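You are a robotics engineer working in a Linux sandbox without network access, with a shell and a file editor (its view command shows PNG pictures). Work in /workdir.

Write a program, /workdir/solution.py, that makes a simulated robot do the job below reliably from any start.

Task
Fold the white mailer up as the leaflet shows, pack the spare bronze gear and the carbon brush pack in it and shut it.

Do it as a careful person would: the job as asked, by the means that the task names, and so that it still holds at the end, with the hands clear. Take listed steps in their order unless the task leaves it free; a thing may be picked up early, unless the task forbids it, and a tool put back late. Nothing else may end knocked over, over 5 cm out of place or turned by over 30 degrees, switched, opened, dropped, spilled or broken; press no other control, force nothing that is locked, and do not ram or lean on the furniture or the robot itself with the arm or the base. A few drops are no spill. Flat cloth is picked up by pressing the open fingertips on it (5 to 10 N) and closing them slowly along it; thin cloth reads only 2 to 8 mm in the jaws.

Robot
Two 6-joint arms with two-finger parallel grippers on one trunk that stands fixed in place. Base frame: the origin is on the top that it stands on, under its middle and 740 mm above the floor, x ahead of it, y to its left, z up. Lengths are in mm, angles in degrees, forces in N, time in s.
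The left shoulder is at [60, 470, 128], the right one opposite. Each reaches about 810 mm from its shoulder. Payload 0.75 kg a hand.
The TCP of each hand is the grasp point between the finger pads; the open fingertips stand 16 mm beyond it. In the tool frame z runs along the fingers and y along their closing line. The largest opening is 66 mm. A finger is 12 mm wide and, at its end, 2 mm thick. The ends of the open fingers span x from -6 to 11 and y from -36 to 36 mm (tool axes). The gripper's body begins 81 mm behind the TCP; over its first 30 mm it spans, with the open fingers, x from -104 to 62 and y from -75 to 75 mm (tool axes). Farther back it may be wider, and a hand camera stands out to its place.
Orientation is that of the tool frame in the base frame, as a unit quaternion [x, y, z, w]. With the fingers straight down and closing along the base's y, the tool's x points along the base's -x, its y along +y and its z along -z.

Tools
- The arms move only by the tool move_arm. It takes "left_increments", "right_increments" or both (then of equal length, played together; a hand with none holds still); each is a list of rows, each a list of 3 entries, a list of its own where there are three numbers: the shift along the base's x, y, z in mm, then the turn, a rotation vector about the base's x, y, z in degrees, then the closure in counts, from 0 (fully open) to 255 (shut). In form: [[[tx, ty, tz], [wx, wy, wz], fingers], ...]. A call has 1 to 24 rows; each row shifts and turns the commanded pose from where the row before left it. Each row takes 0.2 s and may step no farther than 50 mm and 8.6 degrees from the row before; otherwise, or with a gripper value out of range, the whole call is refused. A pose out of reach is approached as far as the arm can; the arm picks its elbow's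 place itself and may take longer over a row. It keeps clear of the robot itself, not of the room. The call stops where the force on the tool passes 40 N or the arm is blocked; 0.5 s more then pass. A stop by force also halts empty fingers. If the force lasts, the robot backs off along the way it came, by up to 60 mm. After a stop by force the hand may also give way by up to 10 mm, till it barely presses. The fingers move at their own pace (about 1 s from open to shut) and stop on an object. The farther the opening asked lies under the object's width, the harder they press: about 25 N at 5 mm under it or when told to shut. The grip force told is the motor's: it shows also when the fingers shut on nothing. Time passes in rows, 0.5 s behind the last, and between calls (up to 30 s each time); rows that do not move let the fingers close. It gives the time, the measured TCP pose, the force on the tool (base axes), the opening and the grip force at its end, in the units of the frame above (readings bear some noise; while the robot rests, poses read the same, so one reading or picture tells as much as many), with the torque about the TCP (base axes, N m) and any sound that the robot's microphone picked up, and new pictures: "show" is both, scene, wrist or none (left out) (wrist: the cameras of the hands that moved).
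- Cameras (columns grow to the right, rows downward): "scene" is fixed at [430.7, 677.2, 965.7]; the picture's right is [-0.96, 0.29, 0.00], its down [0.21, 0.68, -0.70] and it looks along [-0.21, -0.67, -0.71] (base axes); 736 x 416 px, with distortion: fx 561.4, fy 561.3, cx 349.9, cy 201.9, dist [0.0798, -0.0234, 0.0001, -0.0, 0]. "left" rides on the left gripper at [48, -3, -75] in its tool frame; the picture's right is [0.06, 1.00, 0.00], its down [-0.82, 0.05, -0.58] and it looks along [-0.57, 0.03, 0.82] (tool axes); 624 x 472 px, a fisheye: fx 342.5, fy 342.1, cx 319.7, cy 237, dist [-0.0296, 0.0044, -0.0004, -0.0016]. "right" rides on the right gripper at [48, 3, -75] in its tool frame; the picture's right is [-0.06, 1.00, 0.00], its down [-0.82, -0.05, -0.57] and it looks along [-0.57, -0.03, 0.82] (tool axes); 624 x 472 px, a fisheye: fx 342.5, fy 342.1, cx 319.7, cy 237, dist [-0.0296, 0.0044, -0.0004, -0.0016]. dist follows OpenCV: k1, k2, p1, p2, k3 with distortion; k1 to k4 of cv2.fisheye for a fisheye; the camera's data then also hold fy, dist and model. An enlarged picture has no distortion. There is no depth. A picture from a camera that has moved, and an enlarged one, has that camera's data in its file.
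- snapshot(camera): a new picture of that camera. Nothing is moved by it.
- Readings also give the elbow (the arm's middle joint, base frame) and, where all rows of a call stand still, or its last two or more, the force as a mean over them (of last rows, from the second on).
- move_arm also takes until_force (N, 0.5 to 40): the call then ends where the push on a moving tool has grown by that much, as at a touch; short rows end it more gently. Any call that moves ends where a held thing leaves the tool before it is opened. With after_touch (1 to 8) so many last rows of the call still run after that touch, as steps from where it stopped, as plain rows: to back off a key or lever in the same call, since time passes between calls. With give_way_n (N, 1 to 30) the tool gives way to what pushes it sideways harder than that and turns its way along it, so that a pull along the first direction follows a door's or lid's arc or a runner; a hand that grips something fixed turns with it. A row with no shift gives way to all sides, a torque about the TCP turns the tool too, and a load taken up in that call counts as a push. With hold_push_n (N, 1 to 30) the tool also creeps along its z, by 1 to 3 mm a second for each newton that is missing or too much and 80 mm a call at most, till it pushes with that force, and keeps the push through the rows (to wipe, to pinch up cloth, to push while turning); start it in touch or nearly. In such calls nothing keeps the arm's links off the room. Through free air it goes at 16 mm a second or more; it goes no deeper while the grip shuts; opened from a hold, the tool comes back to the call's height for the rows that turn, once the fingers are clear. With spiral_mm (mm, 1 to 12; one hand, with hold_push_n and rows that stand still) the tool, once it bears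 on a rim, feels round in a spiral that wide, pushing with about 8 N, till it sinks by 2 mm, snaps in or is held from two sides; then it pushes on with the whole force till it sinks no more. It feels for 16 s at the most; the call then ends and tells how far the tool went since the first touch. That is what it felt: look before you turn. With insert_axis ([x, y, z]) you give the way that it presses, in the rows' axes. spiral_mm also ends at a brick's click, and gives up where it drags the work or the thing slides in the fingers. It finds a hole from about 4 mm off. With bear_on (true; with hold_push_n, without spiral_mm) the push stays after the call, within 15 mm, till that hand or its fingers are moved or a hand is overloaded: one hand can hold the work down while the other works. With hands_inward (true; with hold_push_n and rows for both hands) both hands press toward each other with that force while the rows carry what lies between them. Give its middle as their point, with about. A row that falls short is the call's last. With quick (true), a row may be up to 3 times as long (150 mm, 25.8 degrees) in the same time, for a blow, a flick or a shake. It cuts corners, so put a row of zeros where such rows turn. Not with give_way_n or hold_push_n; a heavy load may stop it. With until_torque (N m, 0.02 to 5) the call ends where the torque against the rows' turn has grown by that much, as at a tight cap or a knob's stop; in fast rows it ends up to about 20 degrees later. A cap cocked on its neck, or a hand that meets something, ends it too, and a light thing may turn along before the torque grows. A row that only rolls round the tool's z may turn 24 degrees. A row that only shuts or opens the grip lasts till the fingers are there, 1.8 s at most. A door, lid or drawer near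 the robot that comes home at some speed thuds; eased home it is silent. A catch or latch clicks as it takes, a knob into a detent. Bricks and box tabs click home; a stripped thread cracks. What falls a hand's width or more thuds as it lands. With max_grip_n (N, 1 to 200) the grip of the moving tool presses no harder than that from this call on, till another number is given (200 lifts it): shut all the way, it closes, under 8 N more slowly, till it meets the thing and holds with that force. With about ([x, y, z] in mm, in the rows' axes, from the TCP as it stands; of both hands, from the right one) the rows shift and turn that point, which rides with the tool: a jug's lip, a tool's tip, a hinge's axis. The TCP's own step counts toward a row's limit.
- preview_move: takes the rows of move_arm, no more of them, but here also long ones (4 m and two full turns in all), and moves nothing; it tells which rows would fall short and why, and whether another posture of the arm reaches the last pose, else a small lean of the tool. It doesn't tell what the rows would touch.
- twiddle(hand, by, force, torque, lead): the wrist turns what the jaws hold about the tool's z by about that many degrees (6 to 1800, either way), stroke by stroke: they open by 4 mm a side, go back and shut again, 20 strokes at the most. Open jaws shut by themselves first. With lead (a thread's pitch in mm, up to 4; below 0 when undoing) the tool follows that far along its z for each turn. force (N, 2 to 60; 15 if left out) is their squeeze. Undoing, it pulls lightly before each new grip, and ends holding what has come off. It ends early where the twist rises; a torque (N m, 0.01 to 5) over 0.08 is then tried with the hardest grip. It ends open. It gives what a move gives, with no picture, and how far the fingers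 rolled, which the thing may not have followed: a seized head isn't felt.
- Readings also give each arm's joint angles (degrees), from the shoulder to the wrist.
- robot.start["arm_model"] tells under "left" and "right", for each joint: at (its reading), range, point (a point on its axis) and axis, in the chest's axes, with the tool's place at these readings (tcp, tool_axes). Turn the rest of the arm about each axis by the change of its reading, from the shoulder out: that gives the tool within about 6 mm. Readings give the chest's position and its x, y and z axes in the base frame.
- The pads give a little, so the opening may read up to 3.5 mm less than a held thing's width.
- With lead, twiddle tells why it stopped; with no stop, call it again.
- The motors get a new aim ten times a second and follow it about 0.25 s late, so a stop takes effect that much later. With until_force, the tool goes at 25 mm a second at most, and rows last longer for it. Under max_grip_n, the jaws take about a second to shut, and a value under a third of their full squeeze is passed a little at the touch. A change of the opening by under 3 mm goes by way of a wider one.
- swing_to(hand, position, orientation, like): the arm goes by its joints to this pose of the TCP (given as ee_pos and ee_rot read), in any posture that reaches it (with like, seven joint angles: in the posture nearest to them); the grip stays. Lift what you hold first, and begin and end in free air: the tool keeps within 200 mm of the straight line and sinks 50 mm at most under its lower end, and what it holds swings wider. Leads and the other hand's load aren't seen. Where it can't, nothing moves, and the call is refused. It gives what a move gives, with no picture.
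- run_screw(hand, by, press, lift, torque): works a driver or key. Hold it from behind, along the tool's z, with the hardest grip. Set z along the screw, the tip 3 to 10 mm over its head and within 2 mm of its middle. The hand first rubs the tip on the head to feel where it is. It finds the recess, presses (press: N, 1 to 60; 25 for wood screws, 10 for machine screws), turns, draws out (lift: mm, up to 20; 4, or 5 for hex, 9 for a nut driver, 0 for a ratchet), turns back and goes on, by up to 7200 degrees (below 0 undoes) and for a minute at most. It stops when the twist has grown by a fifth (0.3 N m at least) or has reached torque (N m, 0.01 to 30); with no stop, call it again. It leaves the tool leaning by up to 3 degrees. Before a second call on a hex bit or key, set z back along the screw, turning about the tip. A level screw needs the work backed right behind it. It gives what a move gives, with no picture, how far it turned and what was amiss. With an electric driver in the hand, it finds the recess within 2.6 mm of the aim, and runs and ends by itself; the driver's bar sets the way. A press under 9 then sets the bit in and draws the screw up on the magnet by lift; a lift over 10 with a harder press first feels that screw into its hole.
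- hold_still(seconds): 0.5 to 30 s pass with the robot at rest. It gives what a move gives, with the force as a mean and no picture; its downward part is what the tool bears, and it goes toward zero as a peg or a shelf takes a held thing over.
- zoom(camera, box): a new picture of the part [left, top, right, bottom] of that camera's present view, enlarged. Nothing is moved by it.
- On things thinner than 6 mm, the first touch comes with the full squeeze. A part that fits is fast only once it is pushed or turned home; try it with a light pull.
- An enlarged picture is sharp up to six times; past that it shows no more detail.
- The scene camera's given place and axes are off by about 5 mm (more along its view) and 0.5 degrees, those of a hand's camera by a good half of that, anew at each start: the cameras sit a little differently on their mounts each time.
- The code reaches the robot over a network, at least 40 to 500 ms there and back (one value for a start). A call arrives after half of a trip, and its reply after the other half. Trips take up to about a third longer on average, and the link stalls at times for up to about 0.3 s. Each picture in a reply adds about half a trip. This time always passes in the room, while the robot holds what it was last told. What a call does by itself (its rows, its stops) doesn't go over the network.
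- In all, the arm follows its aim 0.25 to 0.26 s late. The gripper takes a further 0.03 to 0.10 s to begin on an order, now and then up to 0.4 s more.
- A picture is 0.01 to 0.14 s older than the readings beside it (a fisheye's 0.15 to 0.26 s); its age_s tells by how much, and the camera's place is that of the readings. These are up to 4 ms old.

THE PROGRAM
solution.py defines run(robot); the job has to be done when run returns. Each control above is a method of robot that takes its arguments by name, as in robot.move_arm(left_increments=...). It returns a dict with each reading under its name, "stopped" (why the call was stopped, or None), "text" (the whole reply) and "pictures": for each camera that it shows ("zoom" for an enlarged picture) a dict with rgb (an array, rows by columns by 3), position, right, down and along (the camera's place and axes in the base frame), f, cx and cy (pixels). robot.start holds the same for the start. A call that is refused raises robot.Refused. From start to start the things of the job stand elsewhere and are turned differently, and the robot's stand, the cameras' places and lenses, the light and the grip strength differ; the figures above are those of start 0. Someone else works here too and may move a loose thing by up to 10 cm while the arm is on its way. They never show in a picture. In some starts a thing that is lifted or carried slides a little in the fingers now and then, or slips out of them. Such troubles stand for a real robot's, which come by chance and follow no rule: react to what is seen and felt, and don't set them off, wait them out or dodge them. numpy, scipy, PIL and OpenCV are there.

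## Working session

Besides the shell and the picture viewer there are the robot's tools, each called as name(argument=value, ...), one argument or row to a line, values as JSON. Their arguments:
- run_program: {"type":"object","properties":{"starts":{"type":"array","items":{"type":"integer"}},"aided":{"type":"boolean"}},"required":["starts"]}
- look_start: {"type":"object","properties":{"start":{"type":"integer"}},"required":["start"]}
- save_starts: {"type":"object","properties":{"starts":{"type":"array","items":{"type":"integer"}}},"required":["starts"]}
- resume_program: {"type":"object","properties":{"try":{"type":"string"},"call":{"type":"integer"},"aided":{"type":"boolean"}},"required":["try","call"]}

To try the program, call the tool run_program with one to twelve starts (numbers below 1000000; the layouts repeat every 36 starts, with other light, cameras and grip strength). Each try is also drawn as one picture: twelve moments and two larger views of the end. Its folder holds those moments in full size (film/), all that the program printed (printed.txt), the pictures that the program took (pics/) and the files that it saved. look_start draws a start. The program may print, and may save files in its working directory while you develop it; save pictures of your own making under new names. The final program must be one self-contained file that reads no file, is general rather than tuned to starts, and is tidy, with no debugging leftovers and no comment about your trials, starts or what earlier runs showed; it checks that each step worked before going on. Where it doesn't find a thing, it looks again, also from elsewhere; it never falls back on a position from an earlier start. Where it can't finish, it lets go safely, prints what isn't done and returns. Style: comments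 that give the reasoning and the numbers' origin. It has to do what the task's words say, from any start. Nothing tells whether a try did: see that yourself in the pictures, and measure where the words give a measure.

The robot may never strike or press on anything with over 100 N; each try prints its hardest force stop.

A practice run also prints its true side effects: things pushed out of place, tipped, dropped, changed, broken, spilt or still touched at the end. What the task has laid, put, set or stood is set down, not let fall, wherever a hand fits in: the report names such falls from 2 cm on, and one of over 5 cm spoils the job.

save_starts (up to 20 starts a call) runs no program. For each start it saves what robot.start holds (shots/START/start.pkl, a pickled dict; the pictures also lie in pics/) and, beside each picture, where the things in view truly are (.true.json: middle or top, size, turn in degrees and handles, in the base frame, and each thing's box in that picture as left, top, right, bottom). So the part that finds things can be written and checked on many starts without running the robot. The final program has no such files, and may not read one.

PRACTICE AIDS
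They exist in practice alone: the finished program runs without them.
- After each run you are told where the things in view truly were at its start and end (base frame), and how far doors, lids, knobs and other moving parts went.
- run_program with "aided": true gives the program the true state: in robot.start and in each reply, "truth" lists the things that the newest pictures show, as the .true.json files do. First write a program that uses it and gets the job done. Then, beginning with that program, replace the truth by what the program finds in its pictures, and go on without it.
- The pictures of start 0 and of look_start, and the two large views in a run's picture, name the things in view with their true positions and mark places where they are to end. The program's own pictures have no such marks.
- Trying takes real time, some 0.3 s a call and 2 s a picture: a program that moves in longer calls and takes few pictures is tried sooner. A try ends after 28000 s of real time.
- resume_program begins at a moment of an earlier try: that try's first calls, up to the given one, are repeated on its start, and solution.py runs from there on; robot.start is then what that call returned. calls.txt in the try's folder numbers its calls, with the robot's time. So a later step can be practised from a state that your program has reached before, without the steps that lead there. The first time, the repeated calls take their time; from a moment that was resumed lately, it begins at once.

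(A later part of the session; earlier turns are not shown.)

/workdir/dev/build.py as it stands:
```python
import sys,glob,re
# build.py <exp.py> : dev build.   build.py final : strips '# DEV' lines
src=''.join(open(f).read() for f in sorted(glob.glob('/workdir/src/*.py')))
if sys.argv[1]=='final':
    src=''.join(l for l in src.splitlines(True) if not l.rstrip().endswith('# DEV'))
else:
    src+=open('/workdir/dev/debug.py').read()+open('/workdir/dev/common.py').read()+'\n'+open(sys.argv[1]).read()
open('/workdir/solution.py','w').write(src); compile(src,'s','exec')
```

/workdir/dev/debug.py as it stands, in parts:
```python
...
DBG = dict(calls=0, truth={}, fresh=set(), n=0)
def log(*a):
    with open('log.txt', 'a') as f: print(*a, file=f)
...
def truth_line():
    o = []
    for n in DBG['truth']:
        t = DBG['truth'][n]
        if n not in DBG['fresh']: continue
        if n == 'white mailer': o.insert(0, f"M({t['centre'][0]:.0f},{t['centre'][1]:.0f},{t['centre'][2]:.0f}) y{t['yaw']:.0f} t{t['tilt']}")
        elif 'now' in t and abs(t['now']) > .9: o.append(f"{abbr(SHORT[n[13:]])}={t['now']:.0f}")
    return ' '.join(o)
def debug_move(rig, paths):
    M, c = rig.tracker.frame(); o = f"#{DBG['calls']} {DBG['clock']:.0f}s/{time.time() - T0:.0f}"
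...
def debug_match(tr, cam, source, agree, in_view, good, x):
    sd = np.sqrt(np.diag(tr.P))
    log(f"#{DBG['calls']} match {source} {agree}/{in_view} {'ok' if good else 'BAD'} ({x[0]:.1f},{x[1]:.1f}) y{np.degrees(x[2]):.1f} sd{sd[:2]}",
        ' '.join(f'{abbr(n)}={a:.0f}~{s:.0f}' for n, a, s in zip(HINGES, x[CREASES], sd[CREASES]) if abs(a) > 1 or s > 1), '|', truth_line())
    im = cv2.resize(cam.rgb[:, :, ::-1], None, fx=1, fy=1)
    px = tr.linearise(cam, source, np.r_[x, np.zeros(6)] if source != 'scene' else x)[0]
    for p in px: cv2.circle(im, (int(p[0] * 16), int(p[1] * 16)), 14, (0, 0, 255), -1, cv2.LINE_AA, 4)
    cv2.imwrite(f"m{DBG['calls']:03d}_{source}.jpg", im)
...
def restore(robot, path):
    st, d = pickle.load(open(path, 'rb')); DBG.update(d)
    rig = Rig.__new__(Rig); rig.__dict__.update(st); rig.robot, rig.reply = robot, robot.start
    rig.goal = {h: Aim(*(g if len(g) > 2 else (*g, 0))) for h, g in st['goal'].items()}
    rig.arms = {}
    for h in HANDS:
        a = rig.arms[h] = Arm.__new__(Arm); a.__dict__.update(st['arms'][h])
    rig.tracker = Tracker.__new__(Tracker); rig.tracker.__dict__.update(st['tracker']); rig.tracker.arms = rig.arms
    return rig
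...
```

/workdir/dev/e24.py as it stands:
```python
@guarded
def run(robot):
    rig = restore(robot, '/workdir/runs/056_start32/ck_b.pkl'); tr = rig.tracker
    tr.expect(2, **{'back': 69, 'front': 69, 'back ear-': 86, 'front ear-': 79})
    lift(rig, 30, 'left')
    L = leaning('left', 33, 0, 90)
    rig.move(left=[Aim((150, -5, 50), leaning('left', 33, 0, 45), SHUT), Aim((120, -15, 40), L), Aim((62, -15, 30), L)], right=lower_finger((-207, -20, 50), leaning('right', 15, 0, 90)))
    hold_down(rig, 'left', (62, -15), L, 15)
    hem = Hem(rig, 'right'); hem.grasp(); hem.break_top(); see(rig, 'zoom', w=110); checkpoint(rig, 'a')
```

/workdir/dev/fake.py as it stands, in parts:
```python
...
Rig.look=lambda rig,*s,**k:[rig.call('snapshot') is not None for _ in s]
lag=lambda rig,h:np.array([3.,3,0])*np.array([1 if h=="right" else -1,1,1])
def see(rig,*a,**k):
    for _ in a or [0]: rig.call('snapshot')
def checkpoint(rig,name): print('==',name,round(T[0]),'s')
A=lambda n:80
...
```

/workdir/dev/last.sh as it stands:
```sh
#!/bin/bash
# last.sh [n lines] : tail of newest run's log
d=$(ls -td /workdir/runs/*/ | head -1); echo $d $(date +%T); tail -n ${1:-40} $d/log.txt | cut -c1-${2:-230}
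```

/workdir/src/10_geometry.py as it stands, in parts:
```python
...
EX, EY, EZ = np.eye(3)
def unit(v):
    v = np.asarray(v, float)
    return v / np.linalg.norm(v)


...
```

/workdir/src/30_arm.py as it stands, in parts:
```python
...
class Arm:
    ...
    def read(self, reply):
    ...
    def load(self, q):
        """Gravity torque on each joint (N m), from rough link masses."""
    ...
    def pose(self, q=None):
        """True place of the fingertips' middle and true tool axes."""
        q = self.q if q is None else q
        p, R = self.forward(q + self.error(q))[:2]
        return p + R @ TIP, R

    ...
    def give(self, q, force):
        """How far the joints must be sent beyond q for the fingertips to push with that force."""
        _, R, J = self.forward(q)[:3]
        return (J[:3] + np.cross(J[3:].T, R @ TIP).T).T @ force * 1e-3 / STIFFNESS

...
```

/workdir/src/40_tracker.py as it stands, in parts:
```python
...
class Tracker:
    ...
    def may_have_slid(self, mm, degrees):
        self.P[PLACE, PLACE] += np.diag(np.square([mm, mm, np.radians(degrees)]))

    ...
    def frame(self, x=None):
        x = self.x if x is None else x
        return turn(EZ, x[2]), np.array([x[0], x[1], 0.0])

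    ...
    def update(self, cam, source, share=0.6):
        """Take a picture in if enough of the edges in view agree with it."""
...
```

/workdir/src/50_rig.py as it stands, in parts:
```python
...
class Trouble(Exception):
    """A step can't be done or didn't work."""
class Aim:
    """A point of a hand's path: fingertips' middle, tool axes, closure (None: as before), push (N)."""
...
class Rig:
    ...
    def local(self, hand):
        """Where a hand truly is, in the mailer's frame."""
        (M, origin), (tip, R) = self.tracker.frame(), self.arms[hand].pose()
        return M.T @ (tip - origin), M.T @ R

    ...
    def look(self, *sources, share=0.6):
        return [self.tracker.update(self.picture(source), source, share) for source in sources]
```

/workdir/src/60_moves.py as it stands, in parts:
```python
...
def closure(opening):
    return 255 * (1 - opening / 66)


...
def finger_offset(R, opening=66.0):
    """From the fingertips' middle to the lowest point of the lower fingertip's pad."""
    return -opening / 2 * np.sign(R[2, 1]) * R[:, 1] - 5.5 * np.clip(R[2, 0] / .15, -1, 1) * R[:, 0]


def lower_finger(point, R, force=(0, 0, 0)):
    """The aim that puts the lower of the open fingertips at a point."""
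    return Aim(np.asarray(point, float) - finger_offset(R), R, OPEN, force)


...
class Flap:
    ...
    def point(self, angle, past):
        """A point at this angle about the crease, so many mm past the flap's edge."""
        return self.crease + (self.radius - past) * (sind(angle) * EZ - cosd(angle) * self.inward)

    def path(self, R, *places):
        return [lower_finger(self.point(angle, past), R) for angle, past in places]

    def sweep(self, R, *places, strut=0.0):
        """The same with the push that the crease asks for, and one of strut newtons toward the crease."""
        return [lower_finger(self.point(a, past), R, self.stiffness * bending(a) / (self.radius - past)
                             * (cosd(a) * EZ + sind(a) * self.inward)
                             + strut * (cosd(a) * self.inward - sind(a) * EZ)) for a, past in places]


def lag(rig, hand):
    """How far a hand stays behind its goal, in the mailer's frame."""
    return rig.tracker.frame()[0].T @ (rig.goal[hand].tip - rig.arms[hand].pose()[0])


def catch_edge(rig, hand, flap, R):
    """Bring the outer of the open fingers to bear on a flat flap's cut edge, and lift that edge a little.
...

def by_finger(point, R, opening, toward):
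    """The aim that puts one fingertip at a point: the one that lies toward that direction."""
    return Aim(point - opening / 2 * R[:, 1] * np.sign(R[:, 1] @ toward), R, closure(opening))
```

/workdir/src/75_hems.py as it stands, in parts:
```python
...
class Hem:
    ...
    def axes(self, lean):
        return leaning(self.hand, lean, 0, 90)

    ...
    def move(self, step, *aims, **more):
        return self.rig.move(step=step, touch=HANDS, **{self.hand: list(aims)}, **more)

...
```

resume_program(
  try="056_start32",
  call=121,
  aided=true,
)

```text
start 32: the program ran to its end; ended at 259 s after 23 calls; force stops 0; side effects: spares box is still touched; picture: runs/057_start32/film.png
truly, at the start (base frame, mm): white mailer middle [247.0, 25.0, 2.0], turned 93.0 degrees; spare bronze gear middle [277.0, -340.0, 8.0], turned -72.0 degrees; white mailer inside top [243.0, 25.0, 3.0], turned 93.0 degrees; carbon brush pack middle [60.0, -215.0, 9.0], turned 138.0 degrees; white mailer front wall middle [325.0, 29.0, 2.0], turned to 0.0 degrees (shut 90.0, open 0.0); white mailer left front ear middle [329.0, -72.0, 2.0], turned to -0.0 degrees (shut 90.0, open 0.0); white mailer left outer wall middle [253.0, -87.0, 2.0], turned to -0.0 degrees (shut 90.0, open 0.0); white mailer left wall top middle [254.0, -119.0, 2.0], turned to -0.0 degrees (shut 90.0, open 0.0); white mailer back wall middle [169.0, 22.0, 2.0], turned to -0.0 degrees (shut 90.0, open 0.0); white mailer left back ear middle [176.0, -79.0, 2.0], turned to 0.0 degrees (shut 90.0, open 0.0); white mailer left inner wall middle [256.0, -151.0, 2.0], turned to -0.0 degrees (shut 90.0, open 0.0); white mailer right front ear middle [319.0, 130.0, 2.0], turned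 to -0.0 degrees (shut 90.0, open 0.0); white mailer right outer wall middle [242.0, 138.0, 2.0], turned to -0.0 degrees (shut 90.0, open 0.0); white mailer right back ear middle [166.0, 123.0, 2.0], turned to 0.0 degrees (shut 90.0, open 0.0); white mailer right wall top middle [240.0, 170.0, 2.0], turned to -0.0 degrees (shut 90.0, open 0.0); white mailer lid middle [93.0, 18.0, 2.0], turned to -0.0 degrees (shut 90.0, open 0.0)
truly, at the end (base frame, mm): white mailer middle [218.0, 6.0, 2.0], turned 91.0 degrees; spare bronze gear middle [277.0, -340.0, 8.0], turned -72.0 degrees; white mailer inside top [214.0, 6.0, 3.0], turned 91.0 degrees; carbon brush pack middle [60.0, -215.0, 9.0], turned 138.0 degrees; white mailer right outer wall middle [215.0, 118.0, 2.0], turned to 0.1 degrees (shut 90.0, open 0.0); white mailer right front ear middle [280.0, 108.0, 25.0], turned to -14.9 degrees (shut 90.0, open 0.0); white mailer right wall top middle [215.0, 150.0, 2.0], turned to 0.8 degrees (shut 90.0, open 0.0); white mailer right back ear middle [154.0, 105.0, 26.0], turned to -8.1 degrees (shut 90.0, open 0.0); white mailer front wall middle [278.0, 7.0, 28.0], turned to 68.8 degrees (shut 90.0, open 0.0); white mailer left front ear middle [260.0, -77.0, 35.0], turned to 78.6 degrees (shut 90.0, open 0.0); white mailer back wall middle [159.0, 4.0, 29.0], turned to 69.0 degrees (shut 90.0, open 0.0); white mailer right inner wall middle [214.0, 182.0, 2.0], turned to 0.1 degrees (shut 90.0, open 0.0); white mailer left lid wing middle [137.0, -89.0, 101.0], turned to 9.2 degrees (shut 90.0, open 0.0); white mailer left back ear middle [181.0, -77.0, 35.0], turned to 85.8 degrees (shut 90.0, open 0.0); white mailer left outer wall middle [221.0, -107.0, 2.0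], turned to 0.5 degrees (shut 90.0, open 0.0); white mailer right lid wing middle [129.0, 96.0, 100.0], turned to -1.2 degrees (shut 90.0, open 0.0)
truly, parts that move: white mailer front wall turns from 90 (shut) to 0 (open) degrees: 0 at the start, 0 to 75.2 on the way, 68.8 at the end; white mailer left front ear turns from 90 (shut) to 0 (open) degrees: -0 at the start, -15 to 156.3 on the way, 78.6 at the end; white mailer left outer wall turns from 90 (shut) to 0 (open) degrees: -0 at the start, -0 to 2.1 on the way, 0.5 at the end; white mailer left wall top turns from 90 (shut) to 0 (open) degrees: -0 at the start, -0.7 to 1.1 on the way, -0.5 at the end; white mailer back wall turns from 90 (shut) to 0 (open) degrees: -0 at the start, -0 to 76.6 on the way, 69 at the end; white mailer left back ear turns from 90 (shut) to 0 (open) degrees: 0 at the start, -19.9 to 168.8 on the way, 85.8 at the end; white mailer left inner wall turns from 90 (shut) to 0 (open) degrees: -0 at the start, -0.8 to 0.8 on the way, -0.4 at the end; white mailer right front ear turns from 90 (shut) to 0 (open) degrees: -0 at the start, -15 to -0 on the way, -14.9 at the end
```

```bash
cd /workdir && dev/last.sh 50 200 | sed 's/ fe+=-15//; s/ be+=-8//; s/ w+=-1//; s/ w-=9//'; ls runs/057_start32/pics | tail -2
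```

```text
/workdir/runs/057_start32/ 15:22:29
#122 222s/55 L[115.8  -1.3  31. ] e[0.8 1.7 1. ] F[-1  0 -8] w54.1 | M(218,5,2) y91 t0 fe-=79 be-=86
#123 226s/61 L[ 62.1 -15.5  30.2] e[ 0.1 -0.5  0.2] F[8 4 2] R[-174.4  -20.4   59.8] e[ 0.8 -0.4  1.3] F[ 1 -1 -6] | M(218,5,2) y91 t0 front=69 fe-=79 back=69
#124 226s/63 L[ 61.4 -15.4  18.2] e[-0.6 -0.4  0.2] F[-1 -2  5] | M(218,5,2) y91 t0 front=69 fe-=79 back=69 be-=86
#125 228s/66 L[ 64.1 -14.4   1.8] e[ 2.1  0.6 -1.2] F[ 0  1 16] | M(218,5,2) y91 t0 front=69 fe-=79 back=69 be-=86
#126 230s/68 R[-174.1  -19.    19.8] e[-0.3  1.  -0.8] F[ 0 -1  5] | M(218,5,2) y91 t0 front=69 fe-=79 back=69 be-=86
#128 match right 59/81 ok (220.1,5.7) y90.8 sd[1.3 1.1] front=69~1 back=70~1 lid=0~2 flap=0~2~2~2 o+=-0~2 t+=1~2 i+=0~2~2 fe-=79~1 be-=87~1 t-=0~2 i-=0~2~2 | M(218,5,2) y91 t
#129 233s/75 R[-174.1  -19.6    8.4] e[-0.3  0.4  1.4] F[-1  0 15] | M(218,5,2) y91 t0 front=69 fe-=79 back=69 be-=86
#130 234s/77 R[-173.5  -20.4    8.1] e[-6.7 -0.4  0.7] F[-17  10  13] | M(218,5,2) y91 t0 front=69 fe-=79 back=69 be-=86
#131 237s/82 R[-170.2  -22.8   14.9] e[-2.4 -2.8 -0.6] F[-7 -2 -8] | M(218,5,2) y91 t0 front=69 fe-=79 o-=2 t-=1 back=69 be-=86
#132 239s/86 R[-136.8  -14.2   55.5] e[ 4.7  5.8 -2.8] F[-8  5 -1] | M(218,6,2) y91 t0 front=69 fe-=79 back=69 be-=86
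#133 241s/91 R[-183.2  -19.2   23.5] e[ 0.6  0.8 -0.1] F[ 0 -1  6] | M(218,6,2) y91 t0 front=69 fe-=79 back=69 be-=86
#134 244s/95 R[-159.   -19.8   44.5] e[0.6 0.2 0.6] F[ 1 -1 -7] | M(218,6,2) y91 t0 front=69 fe-=79 back=69 be-=86
#135 246s/98 R[-146.7  -21.1   30.3] e[-0.2 -1.1 -0.3] F[ 0 -2  5] w24.0 | M(218,6,2) y91 t0 front=69 fe-=79 back=69 be-=86
#136 247s/100 R[-153.7  -22.3   26.2] e[ 0.4 -2.3  0.2] F[ 4 -2  0] w14.1 | M(218,6,2) y91 t0 front=69 fe-=79 back=69 be-=86
#137 248s/101 R[-154.   -22.1   25.9] e[ 0.1 -2.1 -0.1] F[ 2 -1  0] | M(218,6,2) y91 t0 front=69 fe-=79 back=69 be-=86
#138 251s/106 R[-73.  -20.1  77.1] e[-0.1 -0.1 -1.3] F[-13   5  -1] | M(218,6,2) y91 t0 front=69 fe-=79 back=69 be-=86
== checkpoint g call 138
#139 252s/108 R[-117.4  -17.3   56.3] e[ 4.7  2.7 -3.5] F[-1  0  4] | M(218,6,2) y91 t0 front=69 fe-=79 back=69 be-=86
#140 253s/110 R[-110.2  -10.9   52. ] e[10.9  9.1 -7.4] F[-12   5   0] | M(218,6,2) y91 t0 front=69 fe-=79 back=69 be-=86
#141 254s/112 R[-104.5   -7.    49.8] e[15.6 13.  -9.8] F[-14   4  -1] | M(218,6,2) y91 t0 front=69 fe-=79 back=69 be-=86
   r -4.6
== checkpoint h call 141
#142 256s/115 R[-119.1  -22.    62.7] e[ 0.1 -2.   1.2] F[14 -5 -3] | M(218,6,2) y91 t0 front=69 fe-=79 back=69 be-=86
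#143 258s/119 R[-105.2  -21.6  114.9] e[-0.  -1.6  0.6] F[ 1 -1 -6] w61.8 | M(218,6,2) y91 t0 front=69 fe-=79 back=69 be-=86
#144 see zoom | M(218,6,2) y91 t0 front=69 fe-=79 back=69 be-=86
== checkpoint a call 144
184_zoom.json
184_zoom.png
```

```bash
cd /workdir && head -14 runs/049_start32/log.txt | cut -c1-170; head -14 runs/048_start32/log.txt | cut -c1-170 | tail -8; grep -n "def catch_edge" -A22 runs/049_start32/solution.py 2>/dev/null | head -30; ls runs/049_start32 | head -20; sed -n 1,140p src/30_arm.py
```

```text
#17 24s/5 R[-176.4  -20.1   46.7] e[-1.3 -0.1 -1.9] F[-7  8  0] L[ 62.1 -14.4  38.6] e[ 0.1  0.6 -1.4] F[7 4 2] | M(247,25,2) y93 t0
#18 24s/6 L[ 62.7 -14.4  17.4] e[ 0.7  0.6 -0.6] F[-1 -1  5] | M(247,25,2) y93 t0
#19 27s/9 L[ 63.8 -14.5   2.1] e[ 1.8  0.5 -0.9] F[ 0 -1 22] | M(247,25,2) y93 t0
#20 27s/11 R[-174.4  -19.5   19.9] e[-0.6  0.5 -0.7] F[ 1 -1  5] | M(247,25,2) y93 t0
#21 match right 42/60 ok (250.3,28.4) y92.5 sd[1.4 1.5]  | M(247,25,2) y93 t0
#22 29s/16 R[-172.9  -20.1    8.8] e[ 0.9 -0.1  1.8] F[ 1  0 12] | M(247,25,2) y93 t0
#23 30s/18 R[-172.3  -21.     8.5] e[-5.5 -1.   0.7] F[-17  11  11] | M(247,25,2) y93 t0
#24 32s/21 R[-172.   -21.1   13.1] e[-5.2 -1.1 -2.7] F[-5  0 -9] | M(248,25,2) y93 t0 o-=2
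#25 35s/27 R[-141.6  -21.6   59.6] e[-0.1 -1.6  1. ] F[-14   4  11] | M(248,26,2) y93 t0 t-=2 i-=61
#26 37s/31 R[-183.3  -19.8   24.2] e[0.5 0.2 0.2] F[ 0 -1  5] | M(248,26,2) y93 t0 i-=27
#27 40s/35 R[-158.7  -19.9   46.4] e[0.9 0.1 2.2] F[ 1 -1 -8] | M(248,26,2) y93 t0 o-=4 t-=2 i-=31
#28 42s/39 R[-147.9  -20.5   29.6] e[-1.5 -0.5 -0.9] F[-2 -2  6] w24.3 | M(248,26,2) y93 t0 o-=3 t-=9 i-=55
#29 43s/42 R[-155.   -21.5   25.2] e[-1.  -1.5 -0.8] F[ 3 -5 -2] w14.4 | M(248,26,2) y93 t0 o-=5 t-=6 i-=42
#30 44s/43 R[-156.7  -21.3   24.3] e[-2.7 -1.3 -1.6] F[ 3 -5  0] w1.9 | M(248,26,2) y93 t0 o-=9 t-=6 i-=41
#23 31s/18 R[-172.6  -21.4    8.5] e[-5.8 -1.4  0.8] F[-17  11  12] | M(247,25,2) y93 t0
#24 33s/22 R[-172.2  -21.8   12.3] e[-5.4 -1.8 -3.4] F[-5  0 -9] | M(248,25,2) y93 t0 o-=2
#25 35s/27 R[-141.8  -21.8   59.5] e[-0.3 -1.8  1. ] F[-14   5  11] | M(248,26,2) y93 t0 t-=1 i-=62
#26 38s/31 R[-183.7  -19.5   23.3] e[ 0.1  0.5 -0.6] F[ 1 -1  5] | M(248,26,2) y93 t0 i-=28
#27 40s/35 R[-158.9  -19.9   45.5] e[0.7 0.1 1.4] F[ 0 -2 -8] | M(248,26,2) y93 t0 o-=4 t-=2 i-=31
#28 42s/40 R[-148.6  -20.6   29. ] e[-2.1 -0.6 -1.6] F[-2 -1  6] w24.3 | M(248,26,2) y93 t0 o-=3 t-=8 i-=55
#29 43s/43 R[-155.9  -20.8   23.4] e[-1.9 -0.8 -2.6] F[ 6 -8 -3] w14.4 | M(248,26,2) y93 t0 o-=5 t-=5 i-=40
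#30 44s/45 R[-157.2  -20.5   22.5] e[-3.1 -0.5 -3.4] F[ 5 -6  0] w1.9 | M(248,26,2) y93 t0 o-=8 t-=5 i-=41
769:def catch_edge(rig, hand, flap, R):
770-    """Bring the outer of the open fingers to bear on a flat flap's cut edge, and lift that edge a little.
771-
772-    The fingertip is set on the table and strained toward the edge. As the load comes off, it slides up to the edge.
773-    """
774-    for out in (3, 4, 2, 5):
775-        rig.move(**{hand: lower_finger(flap.point(0, -out) + 12 * EZ, R)})
776-        rig.tracker.may_have_slid(1.5, .5)
777-        rig.look(hand)
778-        flap.crease[2] = 0
779-        rig.move(step=4, touch=[hand], **{hand: [lower_finger(flap.point(0, -out) + z * EZ, R) for z in (3, 1, -1.5)]})
780-        flap.crease[2] = np.clip((rig.local(hand)[0] + finger_offset(R))[2], -1, 2.5)
781-        rig.move(step=8, touch=[hand], **{hand: [lower_finger(flap.point(0, past) - EZ, R) for past in (-out, 0, 4)]})
782-        rig.move(step=8, touch=[hand], **{hand: [lower_finger(flap.point(0, 4) + z * EZ, R)
783-                                                 for z in (-.6, -.3, 0, .5, 1.5, 4, 7)]})
784-        held = lag(rig, hand) @ flap.inward
785-        if held > 2.2:
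786-            return
787-    raise Trouble('a flap could not be lifted off the table')
788-
789-
790-def get_under(rig, hand, flap, steep, shallow):
791-    """Get the outer of the open fingers under a flat flap; it ends there, with the flap at about 30 degrees.
calls.txt
ck_a.pkl
ck_g.pkl
film
film.png
log.txt
m021_right.jpg
pics
printed.txt
rec.pkl
solution.py


# ---------------------------------------------------------------- the arms
JOINTS = [0, 1, 3, 4, 5, 6]                 # of the seven readings; the third joint is fixed
TIP = np.array([2.5, 0.0, 14.5])            # middle of the fingertips in the tool frame, pads pressed in
# Measured on slow to-and-fro moves: a joint trails its command by its dead band, and sags with its load.
DEAD_BAND = np.radians([0.2, 0.2, 0.43, 0.2, 0.22, 0.22])
BAND_GROWTH = np.radians([0.0, 0.1, 0.0, 0.0, 0.0, 0.0])          # per N m
SAG = np.radians([0.0, -0.14, -0.14, -0.7, -0.1, 0.0])          # per N m
STIFFNESS = np.array([43, 265, 227, 25, 45, 15])               # N m per radian
# An arm's calibration: joint zero errors (6), bending per N m at joints 2 to 5 (4), camera mount (3 + 3).
ARM_MEAN = np.r_[np.zeros(6), np.radians([0, -0.3, 0.1, 0.3]), np.zeros(6)]
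ARM_SPREAD = np.r_[np.radians([1, 1.5, 1.5, 2.5, 2, 2.5]), np.radians([.08, .12, .4, .3]), [2.5] * 3,
                   np.radians([.25] * 3)]
JOINT_PLAY = np.radians([0.07, 0.07, 0.1, 0.15, 0.15, 0.15])    # what the calibration leaves unexplained


class Arm:
    """Kinematics of one arm, with what is known of its errors and of its commanded pose."""

    def __init__(self, start, hand):
        model = start['arm_model'][hand]
        chest = np.array(start['chest position'], float)
        self.hand = hand
        self.at = np.radians(np.array(model['at'])[JOINTS])
        self.limits = np.radians(np.array(model['range'])[JOINTS])
        self.points = np.array(model['point'])[JOINTS] + chest
        self.axes = np.array([unit(a) for a in np.array(model['axis'])[JOINTS]])
        self.tcp = np.array(model['tcp']) + chest
        self.tool = Rotation.from_matrix(np.array(model['tool_axes']).T).as_matrix()
        self.calibration = ARM_MEAN.copy()
        self.read(start)
        self.command = self.forward(self.q + SAG * self.load(self.q))[:2]
        self.aim = self.q.copy()            # joint angles last asked for
        self.side = np.zeros(6)             # which edge of its dead band each joint stands on
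        self.grip = self.trimmed = 0

    def read(self, reply):
        # The pose is told more finely than the joint angles, so the angles are refined from it.
        q = np.radians(np.array(reply[self.hand + '_joint angles'])[JOINTS])
        p = np.array(reply[self.hand + '_ee_pos'], float)
        R = Rotation.from_quat(reply[self.hand + '_ee_rot']).as_matrix()
        p0, R0, J = self.forward(q)[:3]
        J = J * np.array([1, 1, 1, 150, 150, 150])[:, None]
        self.q = q + np.linalg.solve(J.T @ J + 2500 * np.eye(6), J.T @ np.r_[p - p0, 150 * log_rot(R @ R0.T)])
        self.reading = (p, R)
        self.width = reply[self.hand + '_width']
        self.force = np.array(reply[self.hand + '_force'], float)

    def forward(self, q):
        """TCP, tool axes, Jacobian, joint axes and joint points at these angles."""
        R, t, axes, points = np.eye(3), np.zeros(3), np.empty((6, 3)), np.empty((6, 3))
        for i in range(6):
            axes[i], points[i] = R @ self.axes[i], R @ self.points[i] + t
            R = R @ turn(self.axes[i], q[i] - self.at[i])
            t = points[i] - R @ self.points[i]
        p = R @ self.tcp + t
        return p, R @ self.tool, np.vstack([np.cross(axes, p - points).T, axes.T]), axes, points

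    def load(self, q):
        """Gravity torque on each joint (N m), from rough link masses."""
        p, R, _, axes, at = self.forward(q)
        mass = np.array([0, 0.8, 0.32, 0.41, 0.12, 0.6])
        centre = np.array([at[0], .3 * at[1] + .7 * at[2], .5 * (at[2] + at[3]), .3 * at[3] + .7 * at[4], at[5],
                           p + R @ [-15, 0, -85]])
        beyond = np.cumsum(mass[::-1])[::-1]
        lever = np.cumsum((mass[:, None] * centre)[::-1], 0)[::-1] - beyond[:, None] * at
        return -9.81e-3 * (lever[:, 1] * axes[:, 0] - lever[:, 0] * axes[:, 1])

    def error(self, q, calibration=None):
        """True joint angles less the motors' readings."""
        c = self.calibration if calibration is None else calibration
        return c[:6] + np.r_[0, c[6:10], 0] * self.load(q)

    def pose(self, q=None):
        """True place of the fingertips' middle and true tool axes."""
        q = self.q if q is None else q
        p, R = self.forward(q + self.error(q))[:2]
        return p + R @ TIP, R

    def solve(self, tip, R, q):
        """Motor angles near q that truly put the fingertips there; None where out of reach."""
        p, error = tip - R @ TIP, self.error(q)
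        q = q.copy()
        for i in range(40):
            p0, R0, J = self.forward(q + error)[:3]
            J = J * np.array([1, 1, 1, 200, 200, 200])[:, None]
            miss = np.r_[p - p0, 200 * log_rot(R @ R0.T)]
            if i > 1 and np.abs(miss).max() < 0.05:
                inside = np.all(q > self.limits[:, 0] + .02) and np.all(q < self.limits[:, 1] - .02)
                return q if inside else None
            step = np.linalg.solve(J.T @ J + 4 * np.eye(6), J.T @ miss)
            q += step * min(1.0, 0.3 / (np.abs(step).max() + 1e-12))
            if i % 4 == 0:
                error = self.error(q)
        return None

    def posture(self, tip, R, wrist):
        """Motor angles for a pose with the wrist bent down (+1) or up (-1), whatever the present ones."""
        toward = tip - 200 * R[:, 2] - self.points[0]
        for roll in (0, 1.5, -1.5):
            for twist in (0, 1.5, -1.5):
                q = self.solve(tip, R, np.array([np.arctan2(toward[1], toward[0]), .2, 2, roll, wrist, twist]))
                if q is not None and q[4] * wrist > 0:
                    return q
        return None

    def give(self, q, force):
        """How far the joints must be sent beyond q for the fingertips to push with that force."""
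        _, R, J = self.forward(q)[:3]
        return (J[:3] + np.cross(J[3:].T, R @ TIP).T).T @ force * 1e-3 / STIFFNESS

    def lead(self, q):
        load = self.load(q)
        return (DEAD_BAND + BAND_GROWTH * np.abs(load)) * self.side + SAG * load

    def row(self, q, grip):
        """The row of move_arm that brings the motors to q: the command leads by the dead band and the sag."""
        self.side = np.clip(self.side + (q - self.aim) / np.radians(0.08), -1, 1)
        self.aim, self.grip = q, grip
        p, R = self.forward(q + self.lead(q))[:2]
        shift, twist = p - self.command[0], np.degrees(log_rot(R @ self.command[1].T))
        share = min(1.0, 49.5 / (np.linalg.norm(shift) + 1e-9), 8.5 / (np.linalg.norm(twist) + 1e-9))
        self.command = (self.command[0] + share * shift, exp_rot(share * np.radians(twist)) @ self.command[1])
        return [(share * shift).tolist(), (share * twist).tolist(), int(round(grip))]

    def restart(self, hanging):
        """After a stop. A hand that rests on nothing has sagged below its new command by the time it is read."""
        self.command = self.forward(self.q + SAG * self.load(self.q))[:2] if hanging else self.reading
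        self.aim, self.side, self.trimmed = self.q.copy(), np.zeros(6), 0

    def trim(self, gain):
        """In free air the readings tell where the command lies; it is never told."""
        p, R = self.forward(self.q + self.lead(self.q))[:2]
        p0, R0 = self.command
        if self.trimmed > 2 and np.linalg.norm(p - p0) > 5:
            return                          # it has met something
        self.trimmed += 1
        self.command = (p0 + gain * (p - p0), exp_rot(gain * log_rot(R @ R0.T)) @ R0)
        self.aim = self.q.copy()
```

```bash
cd /workdir && cat src/40_tracker.py; sed -n 40,90p src/10_geometry.py
```

```text
# ---------------------------------------------------------------- seeing
# One Kalman filter holds the mailer's place (x, y, yaw), its creases, both arms' calibration and the
# scene camera's error. Every picture is matched against the mailer's cut edges.
PLACE = slice(0, 3)
CREASES = slice(3, 3 + len(HINGES))
ARM_STATE = {'left': slice(19, 35), 'right': slice(35, 51)}
SCENE_STATE = slice(51, 57)
STATES = 57


def finger_rim():
    """Points and directions along three edges of each open finger, as its own camera sees them (tool frame)."""
    edges = np.array([[(15.3, 47.3, -14.9), (8.85, 35.3, 15.1)], [(8.85, 32.8, 15.1), (-.6, 32.8, 15.1)],
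                      [(-.6, 32.8, 15.1), (-10.7, 35.4, -14.9)]])
    t = np.linspace(.12, .88, 8)[:, None]
    points = [(a + t * (b - a)) * [1, s, 1] for s in (1, -1) for a, b in edges]
    ways = [np.tile(s * unit(b - a) * [1, s, 1], (len(t), 1)) for s in (1, -1) for a, b in edges]
    return np.vstack(points), np.vstack(ways)


RIM, RIM_WAY = finger_rim()


class Tracker:
    def __init__(self, arms):
        self.arms = arms
        self.x = np.zeros(STATES)
        spread = np.zeros(STATES)
        for hand in HANDS:
            self.x[ARM_STATE[hand]], spread[ARM_STATE[hand]] = ARM_MEAN, ARM_SPREAD
        spread[SCENE_STATE] = np.r_[[6.0] * 3, np.radians([0.5] * 3)]
        self.P = np.diag(spread ** 2)
        self.loosen(CREASES, 1e-3)

    def loosen(self, index, spread):
        """Forget what is known of some states, down to this spread."""
        index = np.arange(STATES)[index]
        self.P[index, :] = self.P[:, index] = 0
        self.P[index, index] = np.square(spread)

    def put(self, x, y, yaw, mm, degrees):
        self.x[PLACE] = x, y, yaw
        self.loosen(PLACE, [mm, mm, np.radians(degrees)])

    def may_have_slid(self, mm, degrees):
        self.P[PLACE, PLACE] += np.diag(np.square([mm, mm, np.radians(degrees)]))

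    def expect(self, spread, **angles):
        for name, angle in angles.items():
            i = CREASES.start + HINGES.index(name)
            self.x[i] = angle
            self.loosen([i], spread)

    def frame(self, x=None):
        x = self.x if x is None else x
        return turn(EZ, x[2]), np.array([x[0], x[1], 0.0])

    def angles(self, x=None):
        return dict(zip(HINGES, (self.x if x is None else x)[CREASES]))

    def camera_pose(self, cam, source, x=None):
        """True pose of a picture's camera; states beyond the filter's own are this picture's joint play."""
        x = self.x if x is None else x
        if source == 'scene':
            return cam.p + x[SCENE_STATE][:3], exp_rot(x[SCENE_STATE][3:]) @ cam.R
        arm, c = self.arms[source], x[ARM_STATE[source]]
        play = x[STATES:] if len(x) > STATES else 0.0
        p0, R0 = arm.forward(cam.q)[:2]
        p, R = arm.forward(cam.q + arm.error(cam.q, c) + play)[:2]
        return p + R @ (R0.T @ (cam.p - p0) + c[10:13]), R @ exp_rot(c[13:]) @ R0.T @ cam.R

    def camera_twists(self, cam, source, x):
        """Shift (about the origin) and turn of the camera for a unit change of each state."""
        out = np.zeros((len(x), 6))
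        p = self.camera_pose(cam, source, x)[0]
        if source == 'scene':
            mount, first = np.eye(3), SCENE_STATE.start
        else:
            arm, first = self.arms[source], ARM_STATE[source].start
            _, mount, _, axes, points = arm.forward(cam.q + arm.error(cam.q, x[ARM_STATE[source]]))
            joints = np.c_[np.cross(points, axes), axes]
            out[first:first + 6] = out[STATES:] = joints
            out[first + 6:first + 10] = (joints * arm.load(cam.q)[:, None])[1:5]
            first += 10
        out[first:first + 3, :3] = mount.T
        out[first + 3:first + 6] = np.c_[np.cross(p, mount.T), mount.T]
        return out

    def edges(self, x, eye):
        """The cut edges that can be seen from a point: places, tangents, outward normals, state Jacobians."""
        M, origin = self.frame(x)
        poses = {n: (M @ R, M @ t + origin) for n, (R, t) in panel_poses(self.angles(x)).items()}
        points, normals, faces, owner = [], [], [], []
        for i, (name, (R, t)) in enumerate(poses.items()):
            e = CUT_EDGES[name]
            height = CARD if (R.T @ (eye - t))[2] > CARD / 2 else 0.0       # of the face toward the camera
            points.append(np.c_[e[:, :2], np.full(len(e), height)] @ R.T + t)
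            normals.append(e[:, 2:] @ R[:, :2].T)
            faces.append(np.tile(R[:, 2], (len(e), 1)))
            owner += [i] * len(e)
        points, normals, faces, owner = np.vstack(points), np.vstack(normals), np.vstack(faces), np.array(owner)
        ray = eye - points
        seen = np.abs((ray * faces).sum(1)) > 0.15 * np.linalg.norm(ray, axis=1)
        for i, (name, (R, t)) in enumerate(poses.items()):
            local, to_eye = (points - t) @ R, ray @ R
            along = (CARD / 2 - local[:, 2]) / np.where(np.abs(to_eye[:, 2]) < 1e-6, 1e-6, to_eye[:, 2])
            hit = local[:, :2] + along[:, None] * to_eye[:, :2]
            seen &= ~((owner != i) & (along > 0) & (along < 1) & (sample(*panel_mask(name, hit)) > 0))
        J = np.zeros((len(points), 3, CREASES.stop))
        J[:, 0, 0] = J[:, 1, 1] = 1
        J[:, :, 2] = np.cross(EZ, points - origin)
        for i, name in enumerate(PANELS):
            while name != 'floor':
                parent, at, axis = PANELS[name][:3]
                R, t = poses[name]
                J[owner == i, :, CREASES.start + HINGES.index(name)] = np.radians(
                    np.cross(R @ axis, points[owner == i] - R @ at - t))
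                name = parent
        return points[seen], np.cross(normals, faces)[seen], normals[seen], J[seen]

    def linearise(self, cam, source, x):
        """Pixel places and pixel normals of the visible edges, and how the states shift them along these."""
        pose = self.camera_pose(cam, source, x)
        points, tangents, normals, J = self.edges(x, pose[0])
        px = cam.project(points, pose)
        D = np.stack([cam.project(points + .1 * e, pose) - px for e in np.eye(3)], -1) / .1
        across = np.einsum('nij,nj->ni', D, tangents)[:, ::-1] * [1, -1]
        across /= np.linalg.norm(across, axis=1, keepdims=True) + 1e-9
        g = np.einsum('ni,nij->nj', across, D)
        sense = np.sign((g * normals).sum(1))[:, None]
        across, g = across * sense, g * sense
        H = -np.c_[g, np.cross(points, g)] @ self.camera_twists(cam, source, x).T
        H[:, :CREASES.stop] = np.einsum('nj,njk->nk', g, J)
        inside = (px > 0).all(1) & (px < cam.rgb.shape[1::-1]).all(1) & ((points - pose[0]) @ pose[1][:, 2] > 15)
        return px[inside], across[inside], H[inside]

    def match(self, cam, source, seed=0):
        """Fit the states to one picture. Returns (edge points that agree, edge points in view, x, P)."""
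        light, clear = edge_images(cam.rgb)
        x0, P0 = self.x, self.P
        if source != 'scene':
            x0 = np.r_[x0, np.zeros(6)]
            P0 = np.block([[P0, np.zeros((STATES, 6))], [np.zeros((6, STATES)), np.diag(JOINT_PLAY ** 2)]])
        values, vectors = np.linalg.eigh(P0 / np.outer(*[np.sqrt(np.diag(P0))] * 2))
        root = np.sqrt(np.diag(P0))[:, None] * vectors * np.sqrt(np.maximum(values, 0))
        # y is the change of the states in units of their spread, so its prior is the unit normal.
        y, rng = np.zeros(len(x0)), np.random.default_rng(seed)
        px, across, H = self.linearise(cam, source, x0)
        if len(px) < 15:
            return 0, 0, self.x, self.P
        reach = 2.5 * np.percentile(np.linalg.norm(H @ root, axis=1), 90)
        while reach > 8:
            # Too unsure for nearest-edge matching: try many likely states against the blurred picture.
            G = H @ root
            _, size, modes = np.linalg.svd(G, full_matrices=False)
            size = size[:8] / np.sqrt(len(px))
            tries = rng.normal(size=(2500, len(size))) * np.minimum(1.2, reach / 2.5 / size) @ modes[:len(size)]
            tries[0] = 0
            s = np.arange(-int(2 * reach), int(2 * reach) + 1.0)
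            gain = step_profiles(cv2.GaussianBlur(light, (0, 0), reach / 14), clear, px, across, s, reach / 8)
            shift = np.clip(np.rint(tries @ G.T - s[0]), 0, len(s) - 1).astype(int)
            score = np.clip(gain, -.1, .3)[np.arange(len(px)), shift].sum(1) - .3 * ((y + tries) ** 2).sum(1)
            y = y + tries[np.argmax(score)]
            px, across, H = self.linearise(cam, source, x0 + root @ y)
            if len(px) < 15:
                return 0, 0, self.x, self.P
            reach *= 0.55
        for reach in (8, 6, 4, 3, 2):
            s = np.arange(-reach - 1, reach + 1.1, .5)
            gain = step_profiles(light, clear, px, across, s, .5) * np.exp(-.5 * (s / reach) ** 2)
            k, i = gain[:, 1:-1].argmax(1) + 1, np.arange(len(px))
            a, b, c = gain[i, k - 1], gain[i, k], gain[i, k + 1]
            offset = s[k] + .25 * np.clip((a - c) / (a - 2 * b + c - 1e-9), -2, 2)
            in_view = sample(clear, px) > .9
            found = in_view & (b > .04)
            G, r, step = (H @ root)[found], offset[found], np.zeros(len(y))
            for _ in range(6):
                # Neighbouring points err together, so each counts as good to 1.5 px only.
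                w = 1 / (1 + ((r - G @ step) / (.15 * reach + .2)) ** 2) / 1.5 ** 2
                A = G.T @ (G * w[:, None]) + np.eye(len(y))
                step = np.linalg.solve(A, G.T @ (w * r) - y)
            y = y + step
            agree = int((np.abs(r - G @ step) < 1).sum())
            if reach > 2:
                px, across, H = self.linearise(cam, source, x0 + root @ y)
                if len(px) < 15:
                    return 0, 0, self.x, self.P
        P = root @ np.linalg.solve(A, root.T)
        return agree, int(in_view.sum()), (x0 + root @ y)[:STATES], P[:STATES, :STATES]

    def see_fingers(self, cam, hand):
        """The open fingers' outline shows how the camera truly sits on the hand."""
        p, R = self.arms[hand].forward(cam.q)[:2]
        pose = R.T @ (cam.p - p), R.T @ cam.R
        light = np.log(cv2.GaussianBlur(cam.rgb.max(2).astype(np.float32), (0, 0), .8) + 15)
        across = (cam.project(RIM + .1 * RIM_WAY, pose) - cam.project(RIM, pose))[:, ::-1] * [1, -1]
        across /= np.linalg.norm(across, axis=1, keepdims=True)
        shift = np.zeros(3)
        for count, mm, half in ((9, 1.0, 3.0), (4, .25, 1.5), (4, .08, 1.0)):
            tries = shift + mm * (np.indices([2 * count + 1] * 3).reshape(3, -1).T - count)
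            px = cam.project(RIM - tries[:, None], pose)
            score = np.clip(sample(light, px - half * across) - sample(light, px + half * across), -.3, .8).mean(1)
            shift = tries[score.argmax()]
        if score.max() < 0.25:
            return False
        H = np.zeros((3, STATES))
        H[:, ARM_STATE[hand].stop - 6:ARM_STATE[hand].stop] = np.c_[np.eye(3), -skew(TIP - pose[0])]
        gain = self.P @ H.T @ np.linalg.inv(H @ self.P @ H.T + 0.3 ** 2 * np.eye(3))
        self.accept(self.x + gain @ (shift - H @ self.x), self.P - gain @ H @ self.P)
        log(hand, 'fingers', shift, score.max())  # DEV
        return True

    def accept(self, x, P):
        self.x, self.P = x, (P + P.T) / 2 + 1e-12 * np.eye(STATES)
        for hand in HANDS:
            self.arms[hand].calibration = x[ARM_STATE[hand]]

    def update(self, cam, source, share=0.6):
        """Take a picture in if enough of the edges in view agree with it."""
        agree, in_view, x, P = max((self.match(cam, source, seed) for seed in range(2)), key=lambda m: m[0])
        good = agree >= max(15, share * in_view)
        if good:
            self.accept(x, P)
        debug_match(self, cam, source, agree, in_view, good, x)  # DEV
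        return good


MASK_ORIGIN = np.array([-215.0, -115.0])    # a corner beyond the flat blank; the masks have 1 px per mm
MASKS = {}
for _name, _panel in PANELS.items():
    MASKS[_name] = cv2.fillPoly(np.zeros((376, 431), np.uint8), [np.rint(_panel[3] - MASK_ORIGIN).astype(np.int32)], 1)


def panel_mask(name, points):
    return MASKS[name], points - MASK_ORIGIN


def edge_images(rgb):
    """The weakest colour channel (only white card is bright in it), and where the black robot isn't."""
    light = rgb.min(2).astype(np.float32)
    dark = (rgb.max(2) < 0.3 * np.percentile(light, 97)).astype(np.uint8)
    dark = cv2.dilate(cv2.morphologyEx(dark, cv2.MORPH_OPEN, np.ones((9, 9))), np.ones((7, 7)))
    clear = np.zeros_like(light)
    clear[3:-3, 3:-3] = 1 - dark[3:-3, 3:-3]
    return np.log(cv2.GaussianBlur(light, (0, 0), 0.7) + 20), clear


def step_profiles(light, clear, px, across, s, half):
    """How much the picture darkens outward, at offsets s along each edge point's normal."""
    inner = px[:, None] + (s - half)[None, :, None] * across[:, None]
    outer = px[:, None] + (s + half)[None, :, None] * across[:, None]
    return (sample(light, inner) - sample(light, outer)) * sample(clear, inner) * sample(clear, outer)
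    return np.sin(np.radians(a))


def cosd(a):
    return np.cos(np.radians(a))


def tool_axes(z, y):
    """Tool orientation with the fingers along z, closing as nearly as can be along y."""
    z = unit(z)
    y = unit(np.asarray(y, float) - z * np.dot(y, z))
    return np.column_stack([np.cross(y, z), y, z])


class Camera:
    """One picture with its lens model and its pose (columns of R: right, down, along)."""

    def __init__(self, data):
        self.rgb = np.asarray(data['rgb'])
        self.p = np.array(data['position'], float)
        self.R = Rotation.from_matrix(np.column_stack([data[k] for k in ('right', 'down', 'along')])).as_matrix()
        self.f = np.array([data['f'], data.get('fy', data['f'])], float)
        self.c = np.array([data['cx'], data['cy']], float)
        self.model = data.get('model')
        self.dist = data.get('dist')

    def project(self, points, pose=None):
        p, R = pose or (self.p, self.R)
        d = (np.asarray(points, float) - p) @ R
        xy, z, k = d[..., :2], d[..., 2:], self.dist
        if self.model == 'fisheye':
            r = np.linalg.norm(xy, axis=-1, keepdims=True) + 1e-9
            t = np.arctan2(r, z)
            t2 = np.minimum(t * t, 2.5)
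            xy = xy / r * t * (1 + t2 * (k[0] + t2 * (k[1] + t2 * (k[2] + t2 * k[3]))))
        else:
            xy = xy / np.maximum(z, 1e-3)
            if self.model == 'radial':
                r2 = np.minimum((xy * xy).sum(-1, keepdims=True), 2.0)
                xy = xy * (1 + r2 * (k[0] + r2 * (k[1] + r2 * k[4])))
        return xy * self.f + self.c


def sample(image, px):
    """Bilinear samples of an image at pixel places px[..., 2]; zero outside."""
    flat = np.clip(px, -1e4, 1e4).astype(np.float32).reshape(-1, px.shape[-2], 2)
    out = cv2.remap(image, flat[..., 0], flat[..., 1], cv2.INTER_LINEAR, borderMode=cv2.BORDER_CONSTANT)
    return out.reshape(px.shape[:-1] + image.shape[2:])
```

```bash
cd /workdir && python3 - <<'E'
p='/workdir/src/60_moves.py'; s=open(p).read()
a=s.index("def catch_edge"); b=s.index("def by_finger")
s=s[:a]+'''def catch_edge(rig, hand, flap, R, out):
    """Bring the outer of the open fingers to bear on a flat flap's cut edge, and lift that edge a little.

    The fingertip is set on the table and strained toward the edge. As the load comes off, it slides up to the edge.
    """
    rig.move(**{hand: lower_finger(flap.point(0, -out) + 12 * EZ, R)})
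    rig.tracker.may_have_slid(1.5, .5)
    rig.look(hand)
    arm, inward = rig.arms[hand], rig.tracker.frame()[0] @ flap.inward
    strain = 2.2 * (arm.pose(arm.q + arm.give(arm.q, inward))[0] - arm.pose()[0]) @ inward     # mm for 2.2 N
    log('   strain', strain)  # DEV
    flap.crease[2] = 0
    rig.move(step=4, touch=[hand], **{hand: [lower_finger(flap.point(0, -out) + z * EZ, R) for z in (3, 1, -1.5)]})
    flap.crease[2] = np.clip((rig.local(hand)[0] + finger_offset(R))[2], -1, 2.5)
    rig.move(step=8, touch=[hand], **{hand: [lower_finger(flap.point(0, past) - EZ, R) for past in (-out, 0, 4)]})
    rig.move(step=8, touch=[hand], **{hand: [lower_finger(flap.point(0, max(4, strain)) + z * EZ, R)
                                             for z in (-.6, -.3, 0, .5, 1.5, 4, 7)]})
    return lag(rig, hand) @ flap.inward > 0.5 * max(4, strain)


def get_under(rig, hand, flap, steep, shallow):
    """Get the outer of the open fingers under a flat flap; it ends there, with the flap at about 30 degrees.

    The fingertip, set on the table, bears on the cut edge, and friction takes the edge up with it. The crease
    keeps some of that bend, so the next pass finds a gap, and the edge lies on the finger's pad.
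    """
    for out in (3, 4, 2, 5, 3, 4):
        if catch_edge(rig, hand, flap, steep, out):
            arc = flap.sweep(steep, (7, 0), strut=4) + flap.sweep(steep, *[(a, 0) for a in range(12, 62, 7)], strut=7)
            rig.move(step=8, touch=[hand], **{hand: arc})
            if lag(rig, hand) @ unit(arc[-1].force) > -3:       # a finger that has slipped off overshoots
                break
            rig.move(step=14, **{hand: flap.path(steep, (50, -14), (20, -14))})
    else:
        raise Trouble('a flap could not be lifted off the table')
    rig.move(step=14, **{hand: flap.path(steep, (50, -12)) + flap.path(shallow, (20, -14), (5, -9))})
    rig.move(step=7, touch=[hand], **{hand: flap.path(shallow, (4, 0), (5, 7)) + flap.sweep(shallow, (14, 8), (24, 8), (32, 8))})


'''+s[b:]
open(p,'w').write(s)
p='/workdir/dev/fake.py'; s=open(p).read()
s=s.replace("""lag=lambda rig,h:np.array([3.,3,0])*np.array([1 if h=="right" else -1,1,1])""","""lag=lambda rig,h:np.array([9.,9,0])*np.array([1 if h=="right" else -1,1,1])""")
open(p,'w').write(s)
p='/workdir/dev/last.sh'; print(open(p).read())
p='/workdir/dev/debug.py'; s=open(p).read()
s=s.replace("""        elif 'now' in t and abs(t['now']) > .9: o.append""","""        elif 'now' in t and abs(t['now'] - DBG.setdefault('told', {}).get(n, 0)) > .9: DBG['told'][n] = t['now']; o.append""")
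s=s.replace("""        if n == 'white mailer': o.insert(0, f"M({t['centre'][0]:.0f},{t['centre'][1]:.0f},{t['centre'][2]:.0f}) y{t['yaw']:.0f} t{t['tilt']}")
""","""        if n == 'white mailer':
            m = f"M({t['centre'][0]:.0f},{t['centre'][1]:.0f},{t['centre'][2]:.0f}) y{t['yaw']:.0f} t{t['tilt']}"
            if m != DBG.get('m'): DBG['m'] = m; o.insert(0, m)
""")
s=s.replace("if abs(a) > 1 or s > 1)","if abs(a) > 3)")
s=s.replace("st, d = pickle.load(open(path, 'rb')); DBG.update(d)","st, d = pickle.load(open(path, 'rb')); DBG.update(d); DBG['told'] = {}; DBG['m'] = ''")
open(p,'w').write(s)
E
python3 dev/build.py dev/e24.py && python3 dev/fake.py; grep strain /tmp/log.txt
```

```text
#!/bin/bash
# last.sh [n lines] : tail of newest run's log
d=$(ls -td /workdir/runs/*/ | head -1); echo $d $(date +%T); tail -n ${1:-40} $d/log.txt | cut -c1-${2:-230}

#132  r jointstep -19
#137  r jointstep -22
== g 33 s
== h 44 s
== a 49 s
time 49
   strain 0.0
```

```bash
cd /workdir && cat >> src/75_hems.py <<'E'

    def outer(self, u, z, opening, lean):
        return by_finger(np.array([self.s * u, self.V, z]), self.axes(lean), opening, self.s * EX)

    def astride(self, height, top, inner, along):
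        """One fingertip on the upright outer wall, the other on the back of the inner wall."""
        a, b = np.array([85.3 * self.s, self.V, height]), self.point((90, top, inner), along, -.5)
        lean = np.degrees(np.arctan2(b[2] - a[2], abs(b[0] - a[0])))
        return Aim((a + b) / 2, self.axes(lean), closure(np.linalg.norm(b - a)))

    def roll(self):
        """The outer finger stands the wall up while the inner one rolls the inner wall over the ears and down."""
        self.rig.move(step=25, **{self.hand: [self.outer(175, 95, 62, 20), self.outer(185, 45, 62, 33)]})
        self.move(10, self.outer(160, 45, 62, 33), self.outer(118, 44, 49, 33))
        self.move(10, self.outer(100, 44, 47, 33), self.outer(85.3, 44, 47, 31))
        self.move(7, self.astride(40, 70, 45, 36))
        self.move(7, self.astride(30, 78, 58, 40))
        checkpoint(self.rig, 'o')  # DEV
        self.move(7, self.astride(17, 86, 72, 47))
        checkpoint(self.rig, 'p')  # DEV
        self.move(4, Aim((77.5 * self.s, self.V, 13), self.axes(0), closure(17)))
        self.move(4, Aim((80 * self.s, self.V, 12), self.axes(0), closure(10)))
E
cat >> dev/e24.py <<'E'
    if A('left wall top') < 35: return
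    hem.roll(); see(rig, 'zoom', w=110); checkpoint(rig, 'b')
E
python3 dev/build.py dev/e24.py && python3 dev/fake.py
```

```text
#132  r jointstep -19
#137  r jointstep -22
== g 33 s
== h 44 s
== a 49 s
== o 59 s
== p 60 s
== b 63 s
time 63
```

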